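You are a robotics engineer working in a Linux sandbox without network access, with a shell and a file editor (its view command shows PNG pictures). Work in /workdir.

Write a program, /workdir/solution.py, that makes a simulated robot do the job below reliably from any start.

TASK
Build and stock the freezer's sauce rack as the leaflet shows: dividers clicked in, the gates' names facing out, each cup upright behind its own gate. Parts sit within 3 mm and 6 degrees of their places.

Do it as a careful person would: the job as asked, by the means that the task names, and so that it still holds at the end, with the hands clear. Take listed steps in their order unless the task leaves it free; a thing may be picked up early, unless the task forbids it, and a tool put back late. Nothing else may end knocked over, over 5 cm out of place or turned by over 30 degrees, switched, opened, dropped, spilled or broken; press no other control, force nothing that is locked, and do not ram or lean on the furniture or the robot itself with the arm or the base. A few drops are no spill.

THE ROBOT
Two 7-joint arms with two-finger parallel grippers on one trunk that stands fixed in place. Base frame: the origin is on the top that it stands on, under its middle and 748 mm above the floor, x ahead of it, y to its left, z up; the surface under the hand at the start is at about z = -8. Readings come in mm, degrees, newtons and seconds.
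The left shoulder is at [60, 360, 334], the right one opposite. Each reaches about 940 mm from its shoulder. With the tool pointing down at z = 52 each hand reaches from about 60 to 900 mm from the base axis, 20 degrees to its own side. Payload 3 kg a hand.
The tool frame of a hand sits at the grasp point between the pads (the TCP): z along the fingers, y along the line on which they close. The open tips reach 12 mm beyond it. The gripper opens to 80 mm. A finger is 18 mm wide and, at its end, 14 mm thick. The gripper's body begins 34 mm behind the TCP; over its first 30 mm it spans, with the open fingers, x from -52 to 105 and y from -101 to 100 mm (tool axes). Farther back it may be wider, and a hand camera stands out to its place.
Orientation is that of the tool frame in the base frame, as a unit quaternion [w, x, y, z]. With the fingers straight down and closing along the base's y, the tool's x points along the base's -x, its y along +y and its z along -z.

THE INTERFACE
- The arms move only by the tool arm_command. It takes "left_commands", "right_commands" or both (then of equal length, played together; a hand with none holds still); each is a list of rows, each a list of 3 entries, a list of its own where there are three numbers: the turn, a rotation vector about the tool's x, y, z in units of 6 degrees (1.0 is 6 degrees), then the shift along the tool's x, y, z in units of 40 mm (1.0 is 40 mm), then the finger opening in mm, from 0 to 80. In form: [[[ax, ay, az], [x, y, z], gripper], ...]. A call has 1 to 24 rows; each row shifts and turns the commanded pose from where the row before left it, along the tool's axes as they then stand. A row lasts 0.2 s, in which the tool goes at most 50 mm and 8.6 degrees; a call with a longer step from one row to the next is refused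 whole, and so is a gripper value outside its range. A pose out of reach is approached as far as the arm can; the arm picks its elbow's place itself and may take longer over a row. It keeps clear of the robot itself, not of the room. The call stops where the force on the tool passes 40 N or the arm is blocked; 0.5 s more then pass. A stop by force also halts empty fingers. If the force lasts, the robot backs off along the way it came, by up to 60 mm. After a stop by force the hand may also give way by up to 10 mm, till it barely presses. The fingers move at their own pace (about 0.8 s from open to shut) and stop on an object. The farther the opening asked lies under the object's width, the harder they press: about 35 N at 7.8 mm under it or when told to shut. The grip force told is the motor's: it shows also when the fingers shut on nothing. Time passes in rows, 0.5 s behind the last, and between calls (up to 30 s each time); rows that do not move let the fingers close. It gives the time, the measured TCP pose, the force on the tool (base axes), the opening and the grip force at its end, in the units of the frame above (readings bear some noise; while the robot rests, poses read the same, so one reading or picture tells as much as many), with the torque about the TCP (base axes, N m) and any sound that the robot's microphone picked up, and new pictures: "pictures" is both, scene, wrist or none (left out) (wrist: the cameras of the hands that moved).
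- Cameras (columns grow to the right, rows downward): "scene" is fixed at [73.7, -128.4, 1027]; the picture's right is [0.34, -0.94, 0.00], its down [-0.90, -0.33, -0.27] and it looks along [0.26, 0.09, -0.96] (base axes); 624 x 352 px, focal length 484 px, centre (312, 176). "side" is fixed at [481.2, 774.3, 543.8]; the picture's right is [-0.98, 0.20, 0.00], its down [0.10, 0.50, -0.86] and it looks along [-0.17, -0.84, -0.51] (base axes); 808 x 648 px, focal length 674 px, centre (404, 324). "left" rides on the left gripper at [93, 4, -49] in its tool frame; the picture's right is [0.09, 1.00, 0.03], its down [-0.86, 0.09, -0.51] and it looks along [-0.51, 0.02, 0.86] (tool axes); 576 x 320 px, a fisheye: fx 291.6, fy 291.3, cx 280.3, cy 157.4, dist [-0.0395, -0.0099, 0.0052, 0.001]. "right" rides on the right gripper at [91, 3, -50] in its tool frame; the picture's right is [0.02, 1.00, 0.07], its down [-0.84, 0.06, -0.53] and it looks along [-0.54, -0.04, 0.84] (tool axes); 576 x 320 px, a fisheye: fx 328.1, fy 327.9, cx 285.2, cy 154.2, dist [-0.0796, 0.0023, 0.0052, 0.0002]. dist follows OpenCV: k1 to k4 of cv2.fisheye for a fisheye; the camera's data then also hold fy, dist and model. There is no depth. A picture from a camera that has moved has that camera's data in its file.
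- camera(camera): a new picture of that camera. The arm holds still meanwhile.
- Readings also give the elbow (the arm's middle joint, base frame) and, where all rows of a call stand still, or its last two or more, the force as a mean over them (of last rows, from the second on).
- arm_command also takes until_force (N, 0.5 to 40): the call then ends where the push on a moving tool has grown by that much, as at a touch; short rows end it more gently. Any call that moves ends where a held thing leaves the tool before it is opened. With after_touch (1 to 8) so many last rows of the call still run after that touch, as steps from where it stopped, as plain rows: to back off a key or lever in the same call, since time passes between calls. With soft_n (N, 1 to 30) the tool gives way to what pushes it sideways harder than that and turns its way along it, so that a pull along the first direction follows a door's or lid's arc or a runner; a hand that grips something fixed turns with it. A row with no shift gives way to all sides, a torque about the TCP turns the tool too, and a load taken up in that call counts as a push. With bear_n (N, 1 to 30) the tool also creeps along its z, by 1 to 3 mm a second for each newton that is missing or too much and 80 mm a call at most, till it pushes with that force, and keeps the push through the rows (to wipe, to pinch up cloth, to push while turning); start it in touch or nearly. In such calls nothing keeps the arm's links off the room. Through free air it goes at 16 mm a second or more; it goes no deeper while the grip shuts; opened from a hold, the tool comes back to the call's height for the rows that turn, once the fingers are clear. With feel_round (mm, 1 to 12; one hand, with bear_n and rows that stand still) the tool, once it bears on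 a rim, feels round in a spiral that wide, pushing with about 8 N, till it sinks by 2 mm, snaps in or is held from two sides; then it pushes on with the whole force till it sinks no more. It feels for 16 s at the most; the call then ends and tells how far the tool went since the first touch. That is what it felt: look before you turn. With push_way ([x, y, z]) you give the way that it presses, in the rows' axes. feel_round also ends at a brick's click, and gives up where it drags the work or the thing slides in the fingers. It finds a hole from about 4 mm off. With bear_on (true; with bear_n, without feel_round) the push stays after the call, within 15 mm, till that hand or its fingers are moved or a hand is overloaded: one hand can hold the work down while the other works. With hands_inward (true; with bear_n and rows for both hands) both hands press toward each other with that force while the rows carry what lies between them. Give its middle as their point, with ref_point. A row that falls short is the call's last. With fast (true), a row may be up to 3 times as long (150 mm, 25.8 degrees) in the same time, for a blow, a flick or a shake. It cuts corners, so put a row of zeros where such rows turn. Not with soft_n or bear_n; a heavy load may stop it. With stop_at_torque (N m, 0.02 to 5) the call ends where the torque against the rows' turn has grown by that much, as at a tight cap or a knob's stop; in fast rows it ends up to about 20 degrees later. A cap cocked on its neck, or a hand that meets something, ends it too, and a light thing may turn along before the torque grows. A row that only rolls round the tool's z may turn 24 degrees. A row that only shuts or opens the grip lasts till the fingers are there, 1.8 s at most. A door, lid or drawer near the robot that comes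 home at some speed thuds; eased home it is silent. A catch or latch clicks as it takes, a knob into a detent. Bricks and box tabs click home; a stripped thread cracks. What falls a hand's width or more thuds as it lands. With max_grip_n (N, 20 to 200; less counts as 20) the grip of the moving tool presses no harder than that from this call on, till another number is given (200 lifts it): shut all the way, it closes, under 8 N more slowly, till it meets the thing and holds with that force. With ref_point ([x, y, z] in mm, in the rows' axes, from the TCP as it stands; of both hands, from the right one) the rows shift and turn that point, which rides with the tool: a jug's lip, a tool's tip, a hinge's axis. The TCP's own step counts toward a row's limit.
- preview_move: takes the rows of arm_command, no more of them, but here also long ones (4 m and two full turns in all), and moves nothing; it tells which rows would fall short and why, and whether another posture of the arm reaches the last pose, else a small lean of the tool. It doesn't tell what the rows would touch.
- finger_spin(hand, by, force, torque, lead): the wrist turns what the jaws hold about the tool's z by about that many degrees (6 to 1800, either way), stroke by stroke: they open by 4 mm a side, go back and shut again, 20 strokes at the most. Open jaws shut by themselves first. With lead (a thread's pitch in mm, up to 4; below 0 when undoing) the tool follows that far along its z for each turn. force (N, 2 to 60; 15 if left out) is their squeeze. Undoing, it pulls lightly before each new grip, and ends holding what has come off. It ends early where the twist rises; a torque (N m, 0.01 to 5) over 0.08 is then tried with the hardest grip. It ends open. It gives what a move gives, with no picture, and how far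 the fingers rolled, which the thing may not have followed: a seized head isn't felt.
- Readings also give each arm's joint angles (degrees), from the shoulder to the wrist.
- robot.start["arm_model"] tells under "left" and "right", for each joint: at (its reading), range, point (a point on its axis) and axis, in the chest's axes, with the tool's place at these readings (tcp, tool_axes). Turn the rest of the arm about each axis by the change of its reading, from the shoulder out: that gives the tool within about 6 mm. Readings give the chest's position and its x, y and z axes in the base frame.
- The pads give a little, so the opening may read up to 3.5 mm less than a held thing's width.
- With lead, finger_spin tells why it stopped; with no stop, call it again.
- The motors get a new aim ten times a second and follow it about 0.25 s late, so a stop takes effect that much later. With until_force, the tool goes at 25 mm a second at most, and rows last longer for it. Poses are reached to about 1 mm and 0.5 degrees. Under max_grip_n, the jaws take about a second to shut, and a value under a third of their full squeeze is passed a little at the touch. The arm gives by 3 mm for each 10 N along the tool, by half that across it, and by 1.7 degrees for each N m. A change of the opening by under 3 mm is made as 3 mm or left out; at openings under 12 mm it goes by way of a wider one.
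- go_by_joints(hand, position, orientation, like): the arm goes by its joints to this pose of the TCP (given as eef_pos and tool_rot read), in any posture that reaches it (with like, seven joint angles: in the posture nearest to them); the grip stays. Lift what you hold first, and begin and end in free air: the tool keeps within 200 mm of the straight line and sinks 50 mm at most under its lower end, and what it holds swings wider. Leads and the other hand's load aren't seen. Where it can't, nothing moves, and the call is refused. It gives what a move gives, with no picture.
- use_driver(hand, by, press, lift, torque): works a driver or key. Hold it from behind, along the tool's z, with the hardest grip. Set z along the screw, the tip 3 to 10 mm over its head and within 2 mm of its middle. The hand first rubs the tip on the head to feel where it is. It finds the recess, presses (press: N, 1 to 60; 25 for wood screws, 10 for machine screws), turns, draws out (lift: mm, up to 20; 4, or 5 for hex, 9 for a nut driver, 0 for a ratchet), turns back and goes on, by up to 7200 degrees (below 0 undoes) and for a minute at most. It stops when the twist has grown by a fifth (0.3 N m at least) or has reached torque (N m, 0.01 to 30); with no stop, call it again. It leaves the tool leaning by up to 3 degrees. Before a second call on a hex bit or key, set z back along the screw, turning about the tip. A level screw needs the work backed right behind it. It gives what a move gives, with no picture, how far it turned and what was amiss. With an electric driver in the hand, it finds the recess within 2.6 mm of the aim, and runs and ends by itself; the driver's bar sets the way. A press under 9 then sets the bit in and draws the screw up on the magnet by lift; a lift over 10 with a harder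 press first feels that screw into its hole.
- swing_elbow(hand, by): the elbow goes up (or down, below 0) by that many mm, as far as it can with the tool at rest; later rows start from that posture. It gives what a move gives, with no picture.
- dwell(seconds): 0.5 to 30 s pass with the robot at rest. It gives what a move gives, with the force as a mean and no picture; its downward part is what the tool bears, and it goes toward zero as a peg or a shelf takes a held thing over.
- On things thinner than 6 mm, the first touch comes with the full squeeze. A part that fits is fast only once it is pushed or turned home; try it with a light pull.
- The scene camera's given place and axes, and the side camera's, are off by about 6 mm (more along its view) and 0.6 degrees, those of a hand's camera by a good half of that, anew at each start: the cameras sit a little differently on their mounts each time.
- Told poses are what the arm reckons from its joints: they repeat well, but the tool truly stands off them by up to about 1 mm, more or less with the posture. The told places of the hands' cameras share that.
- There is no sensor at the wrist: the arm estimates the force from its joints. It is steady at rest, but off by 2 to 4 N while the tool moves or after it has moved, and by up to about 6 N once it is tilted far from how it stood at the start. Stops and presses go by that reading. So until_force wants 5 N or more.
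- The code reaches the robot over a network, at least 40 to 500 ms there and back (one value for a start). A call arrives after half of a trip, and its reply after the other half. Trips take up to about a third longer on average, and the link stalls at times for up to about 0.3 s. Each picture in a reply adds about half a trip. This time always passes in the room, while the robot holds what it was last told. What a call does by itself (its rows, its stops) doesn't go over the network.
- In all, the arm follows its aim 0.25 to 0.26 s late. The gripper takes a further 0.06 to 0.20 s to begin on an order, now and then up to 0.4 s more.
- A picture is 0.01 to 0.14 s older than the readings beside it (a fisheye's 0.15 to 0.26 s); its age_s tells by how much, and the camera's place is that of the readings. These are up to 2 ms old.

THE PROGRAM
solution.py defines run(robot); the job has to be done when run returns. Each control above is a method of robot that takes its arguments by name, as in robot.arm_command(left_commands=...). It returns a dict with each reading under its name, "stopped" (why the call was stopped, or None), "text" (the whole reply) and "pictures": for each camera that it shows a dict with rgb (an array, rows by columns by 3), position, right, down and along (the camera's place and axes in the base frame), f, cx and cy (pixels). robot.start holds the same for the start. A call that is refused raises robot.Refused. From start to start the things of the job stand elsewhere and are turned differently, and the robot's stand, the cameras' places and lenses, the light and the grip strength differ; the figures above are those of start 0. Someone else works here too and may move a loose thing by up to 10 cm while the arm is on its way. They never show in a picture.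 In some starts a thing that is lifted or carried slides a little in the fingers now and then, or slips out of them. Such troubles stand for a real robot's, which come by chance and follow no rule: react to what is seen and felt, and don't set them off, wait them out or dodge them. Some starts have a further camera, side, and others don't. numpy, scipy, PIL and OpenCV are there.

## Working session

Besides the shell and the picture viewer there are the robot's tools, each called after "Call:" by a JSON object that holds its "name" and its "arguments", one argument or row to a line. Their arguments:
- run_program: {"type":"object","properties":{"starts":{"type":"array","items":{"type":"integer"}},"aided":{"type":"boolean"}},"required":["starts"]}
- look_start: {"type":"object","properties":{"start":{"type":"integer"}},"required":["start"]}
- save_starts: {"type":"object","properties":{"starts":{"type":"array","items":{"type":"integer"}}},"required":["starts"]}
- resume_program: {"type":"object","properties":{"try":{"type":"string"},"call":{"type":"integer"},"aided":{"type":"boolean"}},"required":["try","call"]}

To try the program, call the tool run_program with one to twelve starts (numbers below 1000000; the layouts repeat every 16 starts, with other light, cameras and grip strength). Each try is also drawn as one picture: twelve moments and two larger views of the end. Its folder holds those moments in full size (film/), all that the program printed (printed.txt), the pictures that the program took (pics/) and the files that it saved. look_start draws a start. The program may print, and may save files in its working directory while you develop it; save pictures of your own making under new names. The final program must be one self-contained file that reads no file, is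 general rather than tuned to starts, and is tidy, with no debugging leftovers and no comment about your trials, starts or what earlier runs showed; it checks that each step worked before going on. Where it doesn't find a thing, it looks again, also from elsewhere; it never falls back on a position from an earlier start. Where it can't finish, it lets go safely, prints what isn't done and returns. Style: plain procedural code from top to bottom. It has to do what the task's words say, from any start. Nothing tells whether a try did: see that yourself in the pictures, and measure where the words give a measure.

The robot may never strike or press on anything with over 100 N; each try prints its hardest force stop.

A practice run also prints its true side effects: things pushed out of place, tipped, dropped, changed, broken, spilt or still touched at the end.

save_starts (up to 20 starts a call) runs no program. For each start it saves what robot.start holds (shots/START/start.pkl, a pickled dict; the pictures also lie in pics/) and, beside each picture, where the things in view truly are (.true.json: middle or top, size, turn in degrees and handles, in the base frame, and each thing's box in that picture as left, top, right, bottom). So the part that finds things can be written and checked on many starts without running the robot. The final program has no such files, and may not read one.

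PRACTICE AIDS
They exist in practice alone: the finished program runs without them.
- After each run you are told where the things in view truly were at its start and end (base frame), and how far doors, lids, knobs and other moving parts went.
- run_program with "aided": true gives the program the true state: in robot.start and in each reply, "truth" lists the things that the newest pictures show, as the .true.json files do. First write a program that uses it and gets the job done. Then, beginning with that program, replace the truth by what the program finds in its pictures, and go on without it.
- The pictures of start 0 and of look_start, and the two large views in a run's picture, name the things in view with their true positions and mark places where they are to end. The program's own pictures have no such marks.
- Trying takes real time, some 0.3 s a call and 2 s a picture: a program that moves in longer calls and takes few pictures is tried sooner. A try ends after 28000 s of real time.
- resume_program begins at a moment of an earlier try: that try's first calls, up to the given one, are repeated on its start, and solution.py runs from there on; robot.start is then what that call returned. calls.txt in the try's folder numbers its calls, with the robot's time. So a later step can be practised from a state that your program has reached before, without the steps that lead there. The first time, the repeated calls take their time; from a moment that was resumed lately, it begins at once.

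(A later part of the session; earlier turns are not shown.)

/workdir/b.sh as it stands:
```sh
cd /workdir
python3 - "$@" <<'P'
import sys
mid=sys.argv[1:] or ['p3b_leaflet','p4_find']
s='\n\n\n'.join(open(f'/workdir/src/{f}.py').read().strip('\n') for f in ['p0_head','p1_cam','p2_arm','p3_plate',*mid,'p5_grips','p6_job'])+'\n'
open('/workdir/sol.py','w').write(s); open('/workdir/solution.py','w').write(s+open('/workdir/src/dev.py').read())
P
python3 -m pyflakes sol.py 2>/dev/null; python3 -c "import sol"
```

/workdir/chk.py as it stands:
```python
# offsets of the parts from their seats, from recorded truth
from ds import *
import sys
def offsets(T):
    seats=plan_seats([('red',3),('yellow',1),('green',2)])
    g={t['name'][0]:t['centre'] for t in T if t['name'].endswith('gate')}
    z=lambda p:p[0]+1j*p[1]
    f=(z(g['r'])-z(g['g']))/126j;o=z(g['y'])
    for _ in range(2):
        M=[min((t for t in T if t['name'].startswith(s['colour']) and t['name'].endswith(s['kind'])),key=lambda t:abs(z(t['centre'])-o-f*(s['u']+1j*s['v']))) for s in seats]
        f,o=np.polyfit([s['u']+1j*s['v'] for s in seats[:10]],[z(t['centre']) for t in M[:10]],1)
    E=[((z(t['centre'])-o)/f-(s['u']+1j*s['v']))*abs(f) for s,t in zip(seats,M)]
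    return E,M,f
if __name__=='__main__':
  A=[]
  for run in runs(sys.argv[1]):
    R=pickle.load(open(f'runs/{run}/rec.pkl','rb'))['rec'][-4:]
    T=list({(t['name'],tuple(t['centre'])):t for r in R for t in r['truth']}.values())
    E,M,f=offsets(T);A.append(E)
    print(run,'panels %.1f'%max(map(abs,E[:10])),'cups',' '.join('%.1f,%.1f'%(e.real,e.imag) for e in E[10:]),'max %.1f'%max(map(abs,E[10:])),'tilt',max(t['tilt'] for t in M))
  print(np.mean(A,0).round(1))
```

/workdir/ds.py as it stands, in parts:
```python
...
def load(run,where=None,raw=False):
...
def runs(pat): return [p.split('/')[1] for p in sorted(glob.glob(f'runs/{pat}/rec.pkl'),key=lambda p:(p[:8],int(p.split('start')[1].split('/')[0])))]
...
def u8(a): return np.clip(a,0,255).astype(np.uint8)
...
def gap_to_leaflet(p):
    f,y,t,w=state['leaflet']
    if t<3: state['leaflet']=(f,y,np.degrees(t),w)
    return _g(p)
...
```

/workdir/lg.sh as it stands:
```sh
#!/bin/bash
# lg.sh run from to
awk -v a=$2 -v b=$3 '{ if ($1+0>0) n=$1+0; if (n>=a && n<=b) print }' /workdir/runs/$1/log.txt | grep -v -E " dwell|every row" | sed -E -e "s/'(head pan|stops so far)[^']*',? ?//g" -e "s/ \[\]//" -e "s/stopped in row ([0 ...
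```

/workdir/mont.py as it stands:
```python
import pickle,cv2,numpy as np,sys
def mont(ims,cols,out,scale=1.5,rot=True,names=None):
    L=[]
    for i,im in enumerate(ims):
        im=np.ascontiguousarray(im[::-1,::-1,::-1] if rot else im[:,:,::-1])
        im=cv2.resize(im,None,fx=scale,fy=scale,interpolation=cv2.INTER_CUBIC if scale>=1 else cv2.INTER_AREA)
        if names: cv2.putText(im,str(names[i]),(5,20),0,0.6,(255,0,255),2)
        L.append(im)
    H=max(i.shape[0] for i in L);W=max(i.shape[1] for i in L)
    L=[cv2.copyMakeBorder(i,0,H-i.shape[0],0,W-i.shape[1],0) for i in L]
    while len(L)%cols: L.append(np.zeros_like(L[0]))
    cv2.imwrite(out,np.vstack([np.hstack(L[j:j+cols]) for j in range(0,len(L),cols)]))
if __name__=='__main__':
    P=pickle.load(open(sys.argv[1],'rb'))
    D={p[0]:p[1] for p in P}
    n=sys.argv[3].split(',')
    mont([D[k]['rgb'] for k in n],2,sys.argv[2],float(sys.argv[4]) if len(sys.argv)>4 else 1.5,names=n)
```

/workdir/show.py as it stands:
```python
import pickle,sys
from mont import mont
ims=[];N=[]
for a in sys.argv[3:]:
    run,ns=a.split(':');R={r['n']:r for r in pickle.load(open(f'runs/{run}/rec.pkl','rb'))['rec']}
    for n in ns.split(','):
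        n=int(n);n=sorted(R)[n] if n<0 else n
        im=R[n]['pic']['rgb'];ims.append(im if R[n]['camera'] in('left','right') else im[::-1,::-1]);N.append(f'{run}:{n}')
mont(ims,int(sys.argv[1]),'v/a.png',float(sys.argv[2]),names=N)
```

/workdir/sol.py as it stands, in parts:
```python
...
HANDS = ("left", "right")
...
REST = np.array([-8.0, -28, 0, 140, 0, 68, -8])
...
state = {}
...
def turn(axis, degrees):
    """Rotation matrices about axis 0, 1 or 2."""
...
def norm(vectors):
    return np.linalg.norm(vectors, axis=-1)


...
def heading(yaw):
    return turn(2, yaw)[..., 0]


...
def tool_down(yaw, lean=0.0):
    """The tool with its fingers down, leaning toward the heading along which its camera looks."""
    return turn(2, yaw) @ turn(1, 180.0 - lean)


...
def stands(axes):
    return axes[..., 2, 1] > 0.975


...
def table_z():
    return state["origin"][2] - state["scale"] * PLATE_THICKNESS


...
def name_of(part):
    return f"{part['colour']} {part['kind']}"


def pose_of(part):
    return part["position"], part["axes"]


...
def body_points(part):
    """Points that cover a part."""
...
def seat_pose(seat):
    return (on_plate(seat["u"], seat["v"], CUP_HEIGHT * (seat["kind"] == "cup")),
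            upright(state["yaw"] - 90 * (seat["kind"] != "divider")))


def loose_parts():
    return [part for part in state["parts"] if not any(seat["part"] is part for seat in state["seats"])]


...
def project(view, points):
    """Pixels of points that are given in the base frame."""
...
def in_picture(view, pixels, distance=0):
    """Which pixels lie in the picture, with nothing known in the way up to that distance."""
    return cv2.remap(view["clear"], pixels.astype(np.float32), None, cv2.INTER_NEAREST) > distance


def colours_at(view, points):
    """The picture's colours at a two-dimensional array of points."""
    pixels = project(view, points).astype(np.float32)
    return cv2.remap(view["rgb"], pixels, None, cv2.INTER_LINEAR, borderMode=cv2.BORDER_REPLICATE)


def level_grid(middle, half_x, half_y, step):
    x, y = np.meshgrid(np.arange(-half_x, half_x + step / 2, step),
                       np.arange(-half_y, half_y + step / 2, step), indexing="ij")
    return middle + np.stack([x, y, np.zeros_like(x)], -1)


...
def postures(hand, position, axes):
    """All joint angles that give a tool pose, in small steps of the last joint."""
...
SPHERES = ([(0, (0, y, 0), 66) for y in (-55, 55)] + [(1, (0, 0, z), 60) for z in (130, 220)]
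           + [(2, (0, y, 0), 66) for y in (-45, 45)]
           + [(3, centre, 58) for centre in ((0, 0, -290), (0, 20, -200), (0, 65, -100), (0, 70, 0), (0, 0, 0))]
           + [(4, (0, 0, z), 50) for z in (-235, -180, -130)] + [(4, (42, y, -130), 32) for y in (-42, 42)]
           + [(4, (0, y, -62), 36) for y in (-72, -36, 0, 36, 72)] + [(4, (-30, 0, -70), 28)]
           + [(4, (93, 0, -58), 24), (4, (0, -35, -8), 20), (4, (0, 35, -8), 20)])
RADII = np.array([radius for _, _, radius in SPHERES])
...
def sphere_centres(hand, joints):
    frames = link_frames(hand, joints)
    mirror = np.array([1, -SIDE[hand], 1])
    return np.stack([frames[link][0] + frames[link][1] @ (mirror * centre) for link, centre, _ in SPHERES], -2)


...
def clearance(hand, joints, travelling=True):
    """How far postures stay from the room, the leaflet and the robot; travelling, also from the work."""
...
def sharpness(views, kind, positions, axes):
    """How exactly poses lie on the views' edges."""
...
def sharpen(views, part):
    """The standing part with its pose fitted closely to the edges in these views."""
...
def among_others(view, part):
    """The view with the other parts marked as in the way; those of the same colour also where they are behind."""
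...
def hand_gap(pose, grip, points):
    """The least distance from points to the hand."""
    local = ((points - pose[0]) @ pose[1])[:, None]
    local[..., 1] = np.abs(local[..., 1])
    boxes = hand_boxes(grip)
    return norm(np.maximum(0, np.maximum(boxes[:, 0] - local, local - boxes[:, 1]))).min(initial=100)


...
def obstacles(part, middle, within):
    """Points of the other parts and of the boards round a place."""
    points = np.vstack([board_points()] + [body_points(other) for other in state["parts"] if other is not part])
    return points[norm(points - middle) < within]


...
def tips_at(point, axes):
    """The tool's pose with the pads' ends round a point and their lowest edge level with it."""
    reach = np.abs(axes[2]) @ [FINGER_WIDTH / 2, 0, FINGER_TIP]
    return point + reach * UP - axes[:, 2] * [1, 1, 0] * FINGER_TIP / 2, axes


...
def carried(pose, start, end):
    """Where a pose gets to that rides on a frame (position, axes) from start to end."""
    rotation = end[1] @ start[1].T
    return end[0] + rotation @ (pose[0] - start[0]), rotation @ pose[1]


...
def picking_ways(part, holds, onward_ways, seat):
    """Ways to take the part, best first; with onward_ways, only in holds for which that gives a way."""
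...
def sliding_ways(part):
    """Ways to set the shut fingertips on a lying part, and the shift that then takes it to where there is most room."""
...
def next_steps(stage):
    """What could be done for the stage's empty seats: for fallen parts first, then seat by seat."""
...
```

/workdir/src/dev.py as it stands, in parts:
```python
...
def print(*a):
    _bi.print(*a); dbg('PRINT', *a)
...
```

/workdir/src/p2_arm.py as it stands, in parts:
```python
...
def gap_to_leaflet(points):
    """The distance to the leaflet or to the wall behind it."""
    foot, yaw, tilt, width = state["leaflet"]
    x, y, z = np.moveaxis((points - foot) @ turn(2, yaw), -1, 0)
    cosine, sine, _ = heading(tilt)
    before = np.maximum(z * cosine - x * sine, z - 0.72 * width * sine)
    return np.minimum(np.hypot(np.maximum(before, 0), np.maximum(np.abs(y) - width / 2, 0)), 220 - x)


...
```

```bash
cd /workdir && for s in 43 48 51; do echo "== $s"; python3 ev.py 021_start$s; done; grep -c DROP runs/021*/log.txt | cut -d: -f2 | tr '\n' ' '; python3 chk.py '021_start4[45679]'; python3 show.py 3 1 021_start43:-3,-2,-1 021_start48:-3,-2,-1 021_start51:-3,-2,-1
```

```text
== 43
153 white divider seat seat r pick154 o3.5 DROP0.0 S178(wd 0.95 t0/0 e0) S187(wd 0.92 t0/0 e1)
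204 white divider seat seat r pick205 o3.5 DROP1.0 S226(wd 0.94 t0/0 e2) S237(wd 0.94 t0/0 e1)
273 yellow gate seat seat r pick274 o3.5 DROP0.55 S295(yg 0.89 t97/95 e2) S304(yg 0.93 t96/95 e2)
306 yellow gate roug None r pick307 o0.0 S325(yg 0.90 t95/96 e2) S334(yg 0.95 t96/96 e1)
355 yellow gate fall None r pick356 S372(yg 0.89 t95/96 e1) S381(yg 0.96 t95/96 e1)
384 yellow gate slide [-28.98  -7.76   0.  ] S401(yg 0.70 t96/96 e1) S414(yg 0.75 t95/96 e1)
416 yellow gate roug None l pick417 S433(yg 0.69 t96/96 e1) S446(yg 0.73 t95/96 e1)
448 yellow gate roug None l pick449 S465(yg 0.69 t96/96 e1) S478(yg 0.74 t95/96 e0)
PRINT Not done: a gate is out of reach. Not in the rack: yellow gate, black stop, black stop, black stop, yellow cup, red cup, red cup, red cup, green
== 48
123 white divider seat seat r pick124 o3.9 DROP0.43 S143(wd 0.91 t180/0 e5) S154(wd 0.92 t0/0 e2)
186 white divider seat seat r pick187 o3.9 DROP0.35 S209(wd 0.99 t106/105 e2) S224(wd 0.99 t108/105 e2)
226 white divider fall pass l pick227 o9.1 S244(wd 0.88 t124/126 e4) S258(wd 0.89 t125/126 e4)
260 white divider fall pass l pick261 o25.1 S277(wd 0.85 t0/180 e3) S291(wd 0.90 t0/180 e3)
295 white divider seat seat r pick296 o8.7 S312(wd 0.91 t0/180 e2) S326(wd 0.95 t0/180 e2)
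330 white divider seat seat r pick331 o8.7 S347(wd 0.91 t0 [320, 164, 15]) S361(wd 0.87 t0 [320, 162, 15])
380 white divider fetc stan r pick381 o8.8 S397(wd 0.95 t0 [320, 161, 15]) S409(wd 0.94 t0 [319, 160, 17])
411 white divider fetc stan r pick412 o0.0 S428(wd 0.90 t125/125 e3) S440(wd 0.90 t126/125 e3)
442 white divider fall pass r pick443 o18.1 S462(wd 0.92 t125/126 e4) S473(wd 0.91 t126/126 e3)
477 white divider fall pass r pick478 o23.8 S497(wd 0.90 t126/126 e4) S508(wd 0.91 t123/126 e3)
512 white divider fall pass r pick513 o16.9 S532(wd 0.91 t126/126 e4) S543(wd 0.91 t124/126 e2)
547 white divider fall pass r pick548 o17.1 S567(wd 0.90 t125/126 e4) S578(wd 0.91 t127/126 e3)
582 white divider fall pass r pick583 o17.2 S603(wd 0.85 t0/180 e1) S614(wd 0.88 t0/180 e4)
616 white divider seat seat l pick617 o8.7 S632(wd 0.96 t0 [329, 154, 15]) S642(wd 0.98 t0 [328, 155, 15])
644 white divider seat seat l pick645 o8.7 S660(wd 0.96 t0/180 e3) S670(wd 0.97 t0/180 e4)
674 white divider fetc stan r pick675 o8.7 S692(wd 0.97 t0 [329, 155, 14]) S702(wd 0.97 t0 [329, 154, 15])
704 white divider fetc stan l pick705 o8.7 S720(wd 0.96 t0 [329, 154, 15]) S730(wd 0.99 t0 [328, 154, 16])
PRINT Not done: a divider is out of reach. Not in the rack: white divider, red gate, yellow gate, green gate, black stop, black stop, black stop, yell
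== 51
123 white divider seat seat l pick124 o3.8 DROP0.0 S144(wd 1.07 t0/0 e1) S154(wd 1.03 t0/0 e1)
171 white divider seat seat l pick172 o3.8 DROP0.0 S192(wd 1.05 t0/0 e1) S202(wd 0.94 t0/0 e1)
257 red gate seat seat r pick258 o3.8 DROP0.13 S277(rg 0.85 t96/96 e1) S287(rg 0.67 t96/96 e1)
321 red gate slide [-21.21 -21.21   0.  ] S337(rg 0.90 t96/96 e1) S347(rg 0.93 t96/96 e1)
350 red gate roug None r pick351 o58.0 SLIP358 lay358 FORCE362 S371(rg 0.87 t96/96 e1) S381(rg 0.72 t96/96 e1)
PRINT Not done: a gate is out of reach. Not in the rack: red gate, black stop, black stop, black stop, yellow cup, red cup, red cup, red cup, green cu
3 6 4 7 5 2 3 3 021_start44 panels 0.6 cups -1.0,0.4 0.8,-0.9 0.5,0.3 -1.3,-1.2 -1.0,0.4 -0.7,-0.4 max 1.8 tilt 0
021_start45 panels 0.8 cups 0.4,0.0 0.5,0.6 0.7,0.7 -0.2,0.0 0.4,-0.6 0.9,0.5 max 1.0 tilt 0
021_start46 panels 0.7 cups 1.4,-0.6 0.4,-0.8 0.9,-0.6 0.4,-0.2 1.4,-0.3 0.7,-0.9 max 1.5 tilt 0
021_start47 panels 0.6 cups -0.7,-1.4 -0.1,-1.4 0.5,0.1 -1.5,-2.7 0.6,-1.3 1.2,-0.8 max 3.1 tilt 0
021_start49 panels 0.7 cups 0.1,-1.6 0.6,0.1 -0.1,0.8 -0.1,-0.8 1.3,-0.5 0.6,0.1 max 1.6 tilt 0
[-0.3-0.j  -0.3-0.1j -0.1+0.1j  0. +0.1j -0.2+0.1j  0. -0.1j  0.4+0.2j  0.1-0.j   0.1-0.j   0.4-0.1j  0. -0.6j  0.5-0.5j  0.5+0.3j -0.6-1.j   0.5-0.4j  0.6-0.3j]
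```

View /workdir/v/a.png

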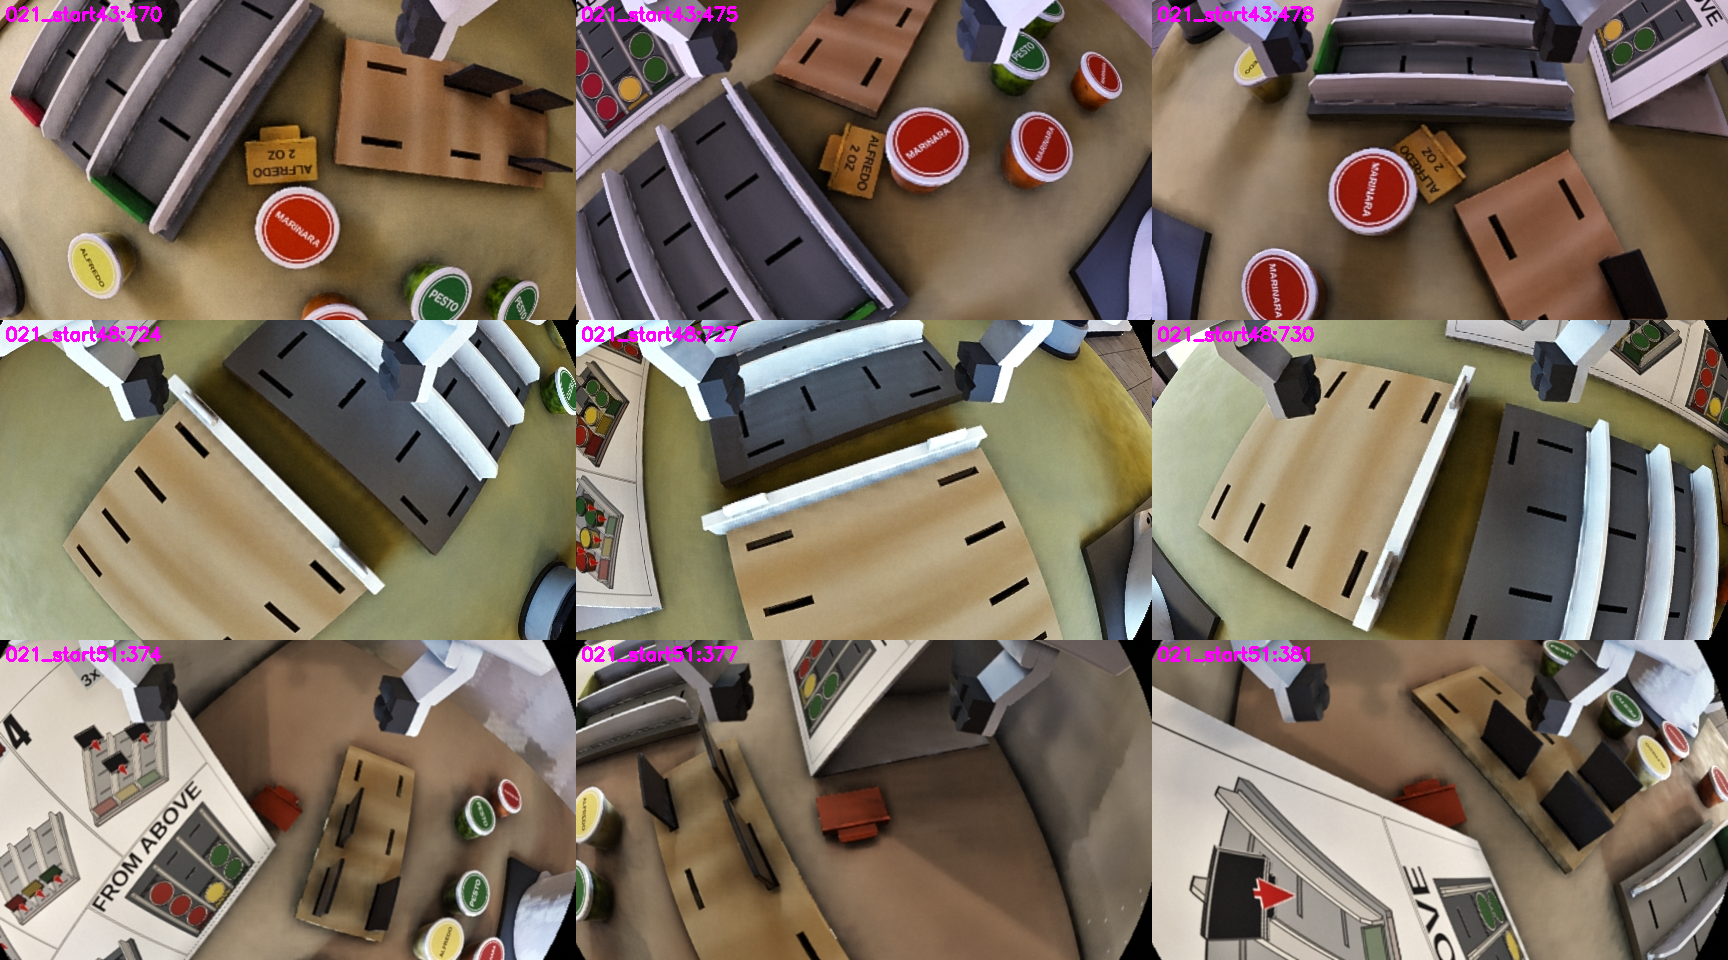

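```bash
cd /workdir && python3 ev.py 021_start47 | tail -7; W=170 ./lg.sh 021_start51 351 363 | cut -c1-190; cat > t24.py <<'E'
from ds import *
import sys
for run in sys.argv[1:]:
    load(run)
    for p in loose_parts():
        if not stands(p['axes']):
            W,s=sliding_ways(p);print(run,name_of(p),p['position'],len(W),s)
            pts=body_points(p);th=obstacles(p,0,np.inf);print(gap_to_leaflet(pts.mean(0)),state['leaflet'])
            for lean in (0,15,-20,-40):
                o=[]
                for yaw in range(0,360,30):
                    ps=tips_at(pts.mean(0),tool_down(yaw,lean));o.append('%.0f/%s'%(hand_gap(ps,0,th),'%.0f'%max([clearance(h,J,False).max() if len(J:=postures(h,*ps)) else -99 for h in HANDS])))
                print(lean,*o)
E
python3 t24.py 021_start51
```

```text
512 red cup seat seat l pick513 o51.8 DROP0.46 S541(rc 0.89 t82/80 e2) S550(rc 0.90 t81/80 e2)
552 red cup fall pass r pick553 o42.2 hand558 o50.8 set568
608 red cup seat seat l pick609 S630(rc 0.97 t0/0 e1) S641(rc 0.99 t0/0 e1)
668 red cup seat seat r pick669 o51.5 DROP0.24 S694(rc 0.81 t81/80 e1) S703(rc 0.88 t81/80 e1)
705 red cup fall pass r pick706 o42.8 hand711 o50.8 set721
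734 green cup seat seat l pick735 o51.8 DROP0.13 S765(gc 0.91 t0/0 e1) S778(gc 0.98 t0/0 e1)
807 green cup seat seat l pick808 o51.5 set819 follow831 check835 Cyc[0.94] Crc[0.99] Crc[0.8] Crc[0.87] Cgc[0.97] Cgc[0.87]
351 722.3 arm r pick_up [500.2,-413.6,90.6] F [-2.2,0.5,0.8] o 79.9 0.1 
352 726.4 arm r pick_up [500.1,-413.7,15.1] F [-0.2,0.7,0.7] o 79.9 0.0 
353 730.5 arm r pick_up [500.4,-414.1,2.8] F [-0.5,0.2,-0.1] o 79.9 0.1 ["TOUCH
354 731.5 arm r pick_up [500.3,-414.1,2.9] F [-0.7,0.3,-0.1] o 79.9 0.0 
355 733.5 arm r close_on [500.3,-414.2,2.8] F [-0.8,0.0,-0.5] o 58.0 35.9 
356 735.2 arm r pick_up [499.3,-412.8,17.6] F [0.7,-0.4,-1.3] o 58.0 35.8 
357 737.1 arm r rise [499.4,-413.2,90.4] F [-0.1,-0.1,0.0] o 58.0 35.4 
358 739.4 go_ r approach [472.8,-358.0,87.5] F [-1.7,-0.4,1.8] o 0.0 26.8 ['stopped (right hand): the held thing left the tool; the commanded pose is now the measured one
359 740.7 arm r let_go [472.3,-358.4,87.2] F [-1.7,-0.4,1.5] o 12.1 0.1 
360 742.2 arm r rise [472.2,-358.4,119.0] F [-2.2,1.0,-1.0] o 12.1 0.1 
361 744.0 arm r approach [472.4,-358.3,118.7] F [-2.3,1.2,-0.9] o 79.9 0.1 
362 746.3 go_ r approach [511.7,-345.7,234.7] F [-0.3,0.3,-0.4] o 79.9 0.0 ['the right wrist leant on something,up to 39 N','stopped (right hand): the arm was blocked (ha
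363 747.7 go_ r approach [505.9,-330.4,244.3] F [-0.5,0.4,1.5] o 79.9 0.0 
021_start51 red gate [ 500.4 -394.4   -3.6] 0 [ -0. -30.   0.]
32.91459077360864 (array([ 528.1, -148.4,    0. ]), np.float64(-10.254225853749784), np.float64(59.64144590077604), np.int64(400))
0 0/-20 0/-14 0/-12 0/-16 0/-36 19/-36 22/-20 9/-24 0/-24 0/-16 0/-36 0/-36
15 0/-18 0/-2 0/7 0/1 0/-36 33/-36 38/-32 19/-24 0/-32 0/-33 0/-36 0/-23
-20 29/-31 23/-29 0/-26 0/-36 0/-36 3/-20 1/-17 0/-24 0/-10 0/7 0/-32 29/-36
-40 46/-45 37/-50 0/-35 0/-36 0/-36 0/-20 0/-99 0/-99 0/10 0/16 15/-16 40/-36
```

```bash
cd /workdir && grep -l "leant" runs/01[5-9]*/log.txt runs/02*/log.txt; grep -h "leant\|blocked" runs/01[5-9]*/log.txt runs/02*/log.txt | cut -c1-420; grep -E "^36[1-5] " runs/021_start51/log.txt | cut -c1-200 | sed 's/F \[.*q/q/'
```

```text
runs/021_start51/log.txt
362 746.3 go_ r approach<look<look_from_three_sides<find_again<bring [511.7, -345.7, 234.7] F [-0.3, 0.3, -0.4] o 79.9 0.0 q [2, 12, 0, 116, 1, 87, 0] ['the right wrist leant on something, up to 39 N', 'stopped (right hand): the arm was blocked (hand on something outside); the commanded pose is now the measured one']
361 744.0 arm r approach<look<look_from_three_sides<find_again<bring [472.4, -358.3, 118.7] q [6, 6, -6, 146, 4, 40, -7] 
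362 746.3 go_ r approach<look<look_from_three_sides<find_again<bring [511.7, -345.7, 234.7] q [2, 12, 0, 116, 1, 87, 0] ['the right wrist leant on something, up to 39 N'
363 747.7 go_ r approach<look<look_from_three_sides<find_again<bring [505.9, -330.4, 244.3] q [5, 10, 3, 117, -10, 88, -13] 
365 camera right look<look_from_three_sides<find_again<bring
```

```bash
cd /workdir && cat > t27.py <<'E'
from ds import *
V=load('021_start51');q=np.array([2,12,0,116,1,87,0.]);C=sphere_centres('right',q)
g=gap_to_leaflet(C)-RADII
for i in np.argsort(g)[:5]: print(SPHERES[i],C[i],round(g[i]))
print(table_z())
ims=[]
for n in (374,377):
    v=[v for v in V if v['n']==n][0];G=level_grid(np.array([560,-350,table_z()]),250,250,1)
    im=u8(colours_at(v,G));im[np.abs(gap_to_leaflet(G+[0,0,8])-1)<.6]=(255,0,255);im[::50,::3]=255
    ims.append(im)
mont(ims,2,'v/a.png',1)
E
python3 t27.py
```

```text
(4, (0, 0, -235), 50) [ 647.6 -340.1  426.9] 18
(4, (-30, 0, -70), 28) [ 577.5 -339.7  274.5] 39
(4, (0, 0, -130), 50) [ 587.3 -340.4  340.9] 42
(4, (0, 0, -180), 50) [ 616.  -340.3  381.8] 49
(4, (0, -36, -62), 36) [ 549.2 -376.6  284.7] 57
-8.552854496703198
```

View /workdir/v/a.png

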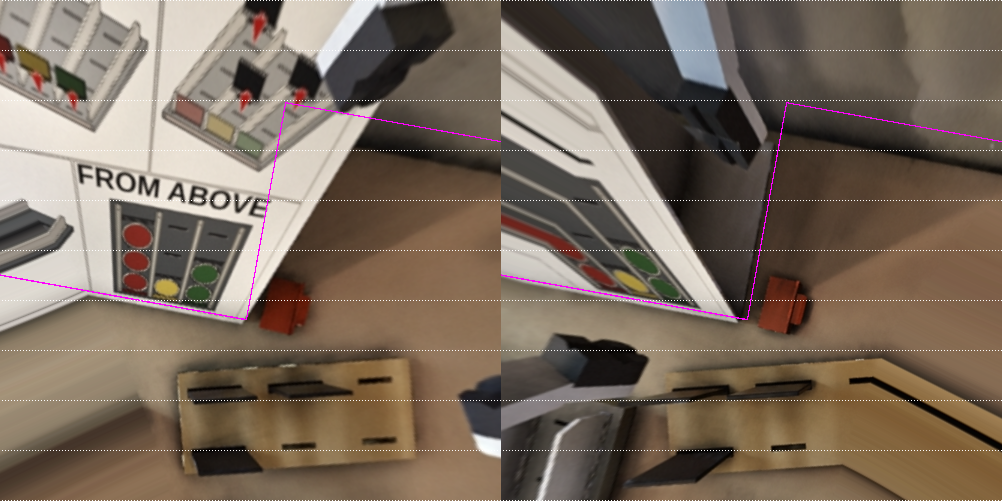

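```bash
cd /workdir && cat > t28.py <<'E'
from ds import *
import re
ims=[];N=[]
for run in runs('017*')+runs('021_start4[345]')+['021_start51']:
    V=load(run);foot,yaw,tilt,w=state['leaflet'];M={}
    for l in open(f'runs/{run}/log.txt'):
        m=re.match(r'\d+ [\d.]+ \w+ ([lr]) (\S+) .* q (\[.*?\])',l)
        if m:
            C=sphere_centres({'l':'left','r':'right'}[m[1]],np.array(eval(m[3]),float));k='look' if 'look' in m[2] else 'begin' if 'begin' in m[2] else 'work'
            M[k]=max(M.get(k,0),round(((C-foot)@heading(yaw)+RADII).max()))
    G=foot+level_grid(np.array([190,-w/2-50,table_z()]),60,30,1)@turn(2,yaw).T
    ok=[v for v in V if in_picture(v,project(v,G)).all() and (v['position']-foot)@heading(yaw+90)<-w/2-10]
    if ok: v=min(ok,key=lambda v:norm(v['position']-G.mean((0,1))));im=u8(1.5*colours_at(v,G));im[::20,::4]=255;ims.append(im);N.append(run[9:])
    print(run[9:],w,M,end=' | ')
mont(ims,8,'v/a.png',2,names=N)
E
python3 t28.py
```

```text
30 452 {'begin': 56, 'look': 130, 'work': 127} | 31 396 {'begin': 80, 'look': 149, 'work': 86} | 32 437 {'begin': 90, 'look': 153, 'work': 137} | 33 434 {'begin': 66, 'look': 148, 'work': 61} | 34 399 {'begin': 121, 'look': 184, 'work': 141} | 36 444 {'begin': 94, 'look': 132, 'work': 142} | 37 447 {'begin': 111, 'look': 162, 'work': 156} | 38 443 {'begin': 107, 'look': 193, 'work': 144} | 39 428 {'begin': 77, 'look': 139, 'work': 162} | 40 452 {'begin': 109, 'look': 210, 'work': 195} | 41 411 {'begin': 101, 'look': 127, 'work': 123} | 42 456 {'begin': 52, 'look': 169, 'work': 118} | 43 420 {'begin': 144, 'look': 178, 'work': 187} | 44 405 {'begin': 86, 'look': 173, 'work': 171} | 45 454 {'begin': 122, 'look': 176, 'work': 177} | 51 400 {'begin': 34, 'look': 202, 'work': 110} | 
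```

View /workdir/v/a.png

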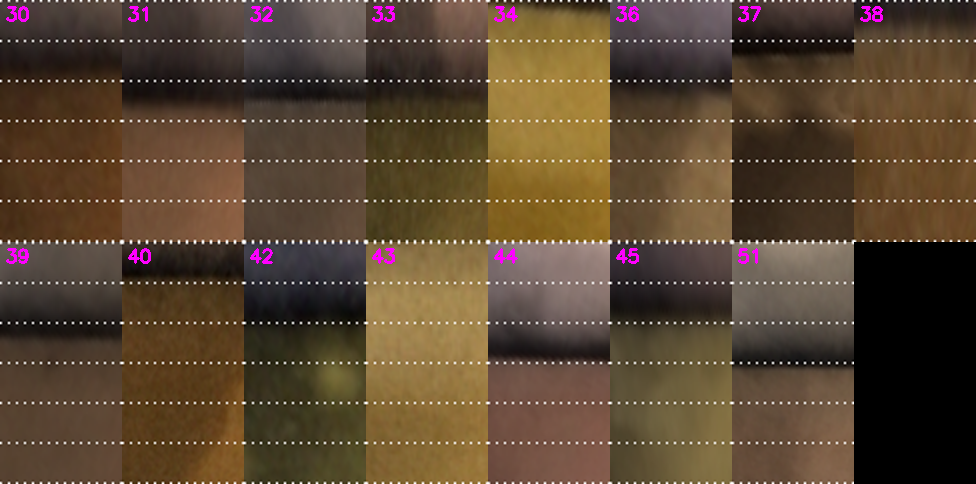

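```bash
cd /workdir && sed -i 's/220 - x)/195 - x)/' src/p2_arm.py && ./b.sh && cat > t29.py <<'E'
# replan every pick of a run offline
from ds import *
import sys,re
from multiprocessing import Pool
def one(run):
    V=load(run);S=pickle.load(open(f'runs/{run}/rec.pkl','rb'))['snaps'];rd=state['reading'];n=0
    for l in open(f'runs/{run}/log.txt'):
        if l.startswith('BRING'):break
        m=re.match(r'(\d+) ',l);n=int(m[1]) if m else n
    state.update(pickle.loads(S[n]));state['reading']=dict(rd,**{h+'_joint angles':REST for h in HANDS});out=[]
    for kind in ('divider','gate','stop','cup'):
        stage=[s for s in state['seats'] if s['kind']==kind]
        for _ in range(12):
            if all(s['part'] for s in stage):break
            for part,seat,holds,on in next_steps(stage):
                W=picking_ways(part,holds(part),on,seat)
                if W:
                    c,h,hi,lo,_=W[0];o=on(h,part,lo,seat)[0];out.append(f"{kind[0]}{'*'*(holds is not seating_holds)}{c:.0f}")
                    if on is seating_ways: state['handy_places'].append((kind,pose_of(part)));seat['part']=part
                    part['position'],part['axes']=carried(pose_of(part),lo,o[3]);break
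            else: out.append('FAIL');break
    return run+' '+' '.join(out)
with Pool(2) as p: print('\n'.join(p.map(one,sum((runs(a) for a in sys.argv[1:]),[]))))
E
OMP_NUM_THREADS=1 python3 t29.py '017*' '021_start4[345]' 021_start51;  W=150 ./lg.sh 021_start47 721 733
```

```text
017_start30 d7 d8 d10 d15 g12 g6 g*42 g12 s5 s4 s4 c25 c51 c48 c*72 c24 c30 c33
017_start31 d7 d12 d19 d24 g5 g12 g6 s5 s4 s5 c30 c32 c27 c31 c30 c81
017_start32 d8 d9 d10 d13 g15 g5 g10 s6 s5 s*3 s11 c34 c29 c34 c40 c30 c59
017_start33 d9 d10 d12 d22 g9 g5 g*26 g8 s6 s5 s4 c27 c36 c26 c34 c31 c63
017_start34 d9 d13 d26 d57 g6 g11 g5 s15 s5 s4 c28 c32 c37 c29 c31 c28
017_start36 d9 d11 d15 d45 g5 g*37 g6 g5 s6 s6 s4 c21 c29 c27 c41 c41 c*65 c21
017_start37 d9 d7 d8 d11 g7 g25 g50 s13 s10 s10 c53 c33 c29 c*104 c53 c51 c69
017_start38 d9 d10 d15 d37 g5 g4 g5 s5 s5 s4 c29 c29 c22 c24 c32 c37
017_start39 d16 d8 d9 d10 g5 g14 g17 s11 s4 s4 c80 c35 c72 c*106 c80 c53 c50
017_start40 d7 d8 d10 d18 g5 g7 g13 s5 s7 s5 c22 c56 c76 c*97 c23 c36 c52
017_start41 d9 d12 d16 d10 g13 g7 g21 s5 s4 s4 c75 c29 c27 c57 c29 c24
017_start42 d7 d8 d9 d11 g5 g*31 g5 g14 s10 s4 s4 c*93 c20 c31 c23 c29 c35 c64
021_start43 d9 d9 d11 d15 g10 g9 g10 s10 s4 s4 c28 c35 c34 c86 c41 c46
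021_start44 d9 d10 d12 d26 g6 g12 g10 s5 s5 s4 c26 c32 c62 c*69 c25 c34 c28
021_start45 d9 d9 d13 d23 g6 g5 g*3 g15 s5 s4 s4 c63 c43 c21 c20 c34 c*70 c63
021_start51 d7 d6 d6 d10 g5 g17 g58 s5 s18 s13 c33 c46 c53 c*75 c32 c67 c*73 c34
721 1355.5 go_ l approach [417.8,143.5,170.1] F [1.4,0.7,-1.0] o 51.1 22.1 
722 1357.3 go_ l approach [384.9,67.5,119.1] F [1.8,1.5,-0.2] o 51.5 21.6 
724 1358.5 arm l lower_till_touch [385.0,67.5,119.8] F [0.9,0.9,0.1] o 51.5 21.7 
725 1363.0 arm l lower_till_touch [386.0,67.7,57.6] F [1.8,0.4,3.7] o 51.5 22.3 
726 1364.2 arm l let_go [384.9,67.8,56.3] F [0.7,0.8,1.3] o 57.4 0.2 
727 1365.3 arm l measure_cup [385.4,67.6,79.7] F [1.2,1.9,-0.6] o 57.4 0.1 
729 camera left measure_cup
730 1368.3 arm l measure_cup [385.2,67.5,120.5] F [0.9,0.7,-1.5] o 57.4 0.1 
732 camera left measure_cup
733 1374.2 go_ l approach [244.5,-172.7,119.5] F [2.1,1.9,0.2] o 57.4 0.0 
```

```bash
cd /workdir && cat > t30.py <<'E'
from ds import *
from chk import offsets
np.set_printoptions(precision=1)
A=[]
for run in runs('017*')+runs('021_start4[45679]'):
    V=load(run);S=pickle.load(open(f'runs/{run}/rec.pkl','rb'))['snaps']
    T=list({(t['name'],tuple(t['centre'])):t for r in V[-4:] for t in r['truth']}.values());E,M,f=offsets(T)
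    chk=[v for v in V if 'check_seats' in v['where'] and 'find_again' not in v['where']][-4:]
    fin=dict(state);st=pickle.loads(S[chk[0]['n']-3]);rows=[]
    for i,(seat,e,t) in enumerate(zip(st['seats'],E,M)):
        if seat['kind']!='cup':continue
        state.update(st);sp=seat_pose(seat)[0];m=(seat['part']['position']-sp)@turn(2,state['yaw'])
        state.update(fin);sp=seat_pose(seat)[0];p=fin['seats'][i]['part'];fit=sharpen([among_others(v,p) for v in chk],dict(p,position=sp));c=(fit['position']-sp)@turn(2,state['yaw'])
        b=(np.array(t['centre'])-sp)@turn(2,state['yaw'])
        rows.append([e.real,e.imag,*b[:2],*m[:2],*c[:2]])
    rows=np.array(rows);A+=list(rows)
    if '47' in run or '36' in run: print(run,'rel-truth, abs-truth, measured, check\n',rows)
A=np.array(A)
for n,k in(('truth',None),('abs',2),('measured',4),('check',6)):
    d=A[:,:2]-(A[:,k:k+2] if k else 0);print(n,d.mean(0).round(2).tolist(),d.std(0).round(2).tolist(),np.sort(norm(d))[-4:])
E
OMP_NUM_THREADS=1 python3 t30.py
```

```text
017_start36 rel-truth, abs-truth, measured, check
 [[-0.6 -2.1 -0.4 -1.5 -0.1 -0.4 -0.4 -1.3]
 [ 0.1 -0.8  0.5 -0.2  0.6  0.8  0.7 -0.5]
 [ 0.2 -0.1  0.7  0.4  0.5  0.1  0.1  0.7]
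 [ 0.1 -1.2  0.5 -1.   0.6  0.4  0.6 -0.5]
 [ 0.2 -0.5  0.1  0.   0.5 -0.   0.5  0.3]
 [ 0.2 -0.7  0.2 -0.4  0.2  0.7  0.1 -0.1]]
021_start47 rel-truth, abs-truth, measured, check
 [[-0.7 -1.4 -0.6 -0.1 -0.9  0.  -0.9  0.5]
 [-0.1 -1.4  0.4  0.  -0.1  0.1  0.1  0.4]
 [ 0.5  0.1  1.   1.3  0.4  0.8  0.6  1.4]
 [-1.5 -2.7 -0.9 -1.7 -0.6 -1.4 -0.3 -1.1]
 [ 0.6 -1.3  0.5 -0.1 -0.2 -0.2  0.1 -0.1]
 [ 1.2 -0.8  1.3  0.2  0.9  0.2  1.1  0.5]]
truth [0.1, -0.39] [0.71, 0.71] [1.9 1.9 2.2 3.1]
abs [-0.05, -0.35] [0.45, 0.35] [1.2 1.3 1.3 1.5]
measured [-0.11, -0.33] [0.59, 0.62] [1.7 1.8 1.8 1.9]
check [-0.14, -0.36] [0.46, 0.58] [1.8 1.9 2.  2. ]
```

```bash
cd /workdir && cat > t31.py <<'E'
from ds import *
from chk import offsets
from multiprocessing import Pool
def rack_shift(views):
    sh=level_grid(np.zeros(3),2.4,2.4,.2).reshape(-1,3);tot=0
    for s in state['seats']:
        if s['kind']!='cup':
            p,a=seat_pose(s);tot=tot+sharpness([among_others(v,dict(s['part'],colour='x')if 0 else s['part']) for v in views] if MASK else views,s['kind'],p+sh,np.array([a]*len(sh)))
    return sh[tot.argmax()]
MASK=0
def one(run):
    V=load(run);S=pickle.load(open(f'runs/{run}/rec.pkl','rb'))['snaps']
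    T=list({(t['name'],tuple(t['centre'])):t for r in V[-4:] for t in r['truth']}.values());E,M,f=offsets(T)
    chk=[v for v in V if 'check_seats' in v['where'] and 'find_again' not in v['where']][-4:]
    mc=[v for v in V if 'measure_cup<set_down<seat_held' in v['where']]
    fin=dict(state);st=pickle.loads(S[chk[0]['n']-3]);rows=[];R=turn(2,state['yaw']);top=[chk[0],chk[3]];cs=rack_shift(chk)@R;ts=rack_shift(top)@R
    for i,(seat,e,t) in enumerate(zip(st['seats'],E,M)):
        if seat['kind']!='cup':continue
        state.update(st);sp=seat_pose(seat)[0];m=(seat['part']['position']-sp)@R
        vs=[v for v in mc if norm((v['reading'][v['camera']+'_eef_pos']-sp)[:2])<8][-2:];ms=rack_shift(vs)@R
        state.update(fin);sp=seat_pose(seat)[0];p=fin['seats'][i]['part']
        c=(sharpen(chk,dict(p,position=sp))['position']-sp)@R;c2=(sharpen(top,dict(p,position=sp))['position']-sp)@R
        rows.append([e.real,e.imag,*m[:2],*(m-ms)[:2],*c[:2],*(c-cs)[:2],*(c2-ts)[:2]])
    return rows
with Pool(2) as p: A=np.vstack(p.map(one,runs('017*')+runs('021_start4[45679]')))
for n,k in(('measured',2),('rel',4),('check',6),('check rel',8),('top rel',10)):
    d=A[:,:2]-A[:,k:k+2];print(n,d.mean(0).round(2).tolist(),d.std(0).round(2).tolist(),np.sort(norm(d))[-4:])
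E
OMP_NUM_THREADS=1 python3 t31.py
```

```text
measured [-0.11, -0.33] [0.59, 0.62] [1.7 1.8 1.8 1.9]
rel [0.03, 0.01] [0.6, 0.39] [1.3 1.3 1.4 1.4]
check [-0.2, -0.35] [0.44, 0.57] [1.8 1.9 1.9 2. ]
check rel [-0.16, 0.09] [0.4, 0.41] [1.  1.  1.1 1.3]
top rel [-0.09, 0.17] [0.55, 0.52] [1.1 1.2 3.4 3.6]
```

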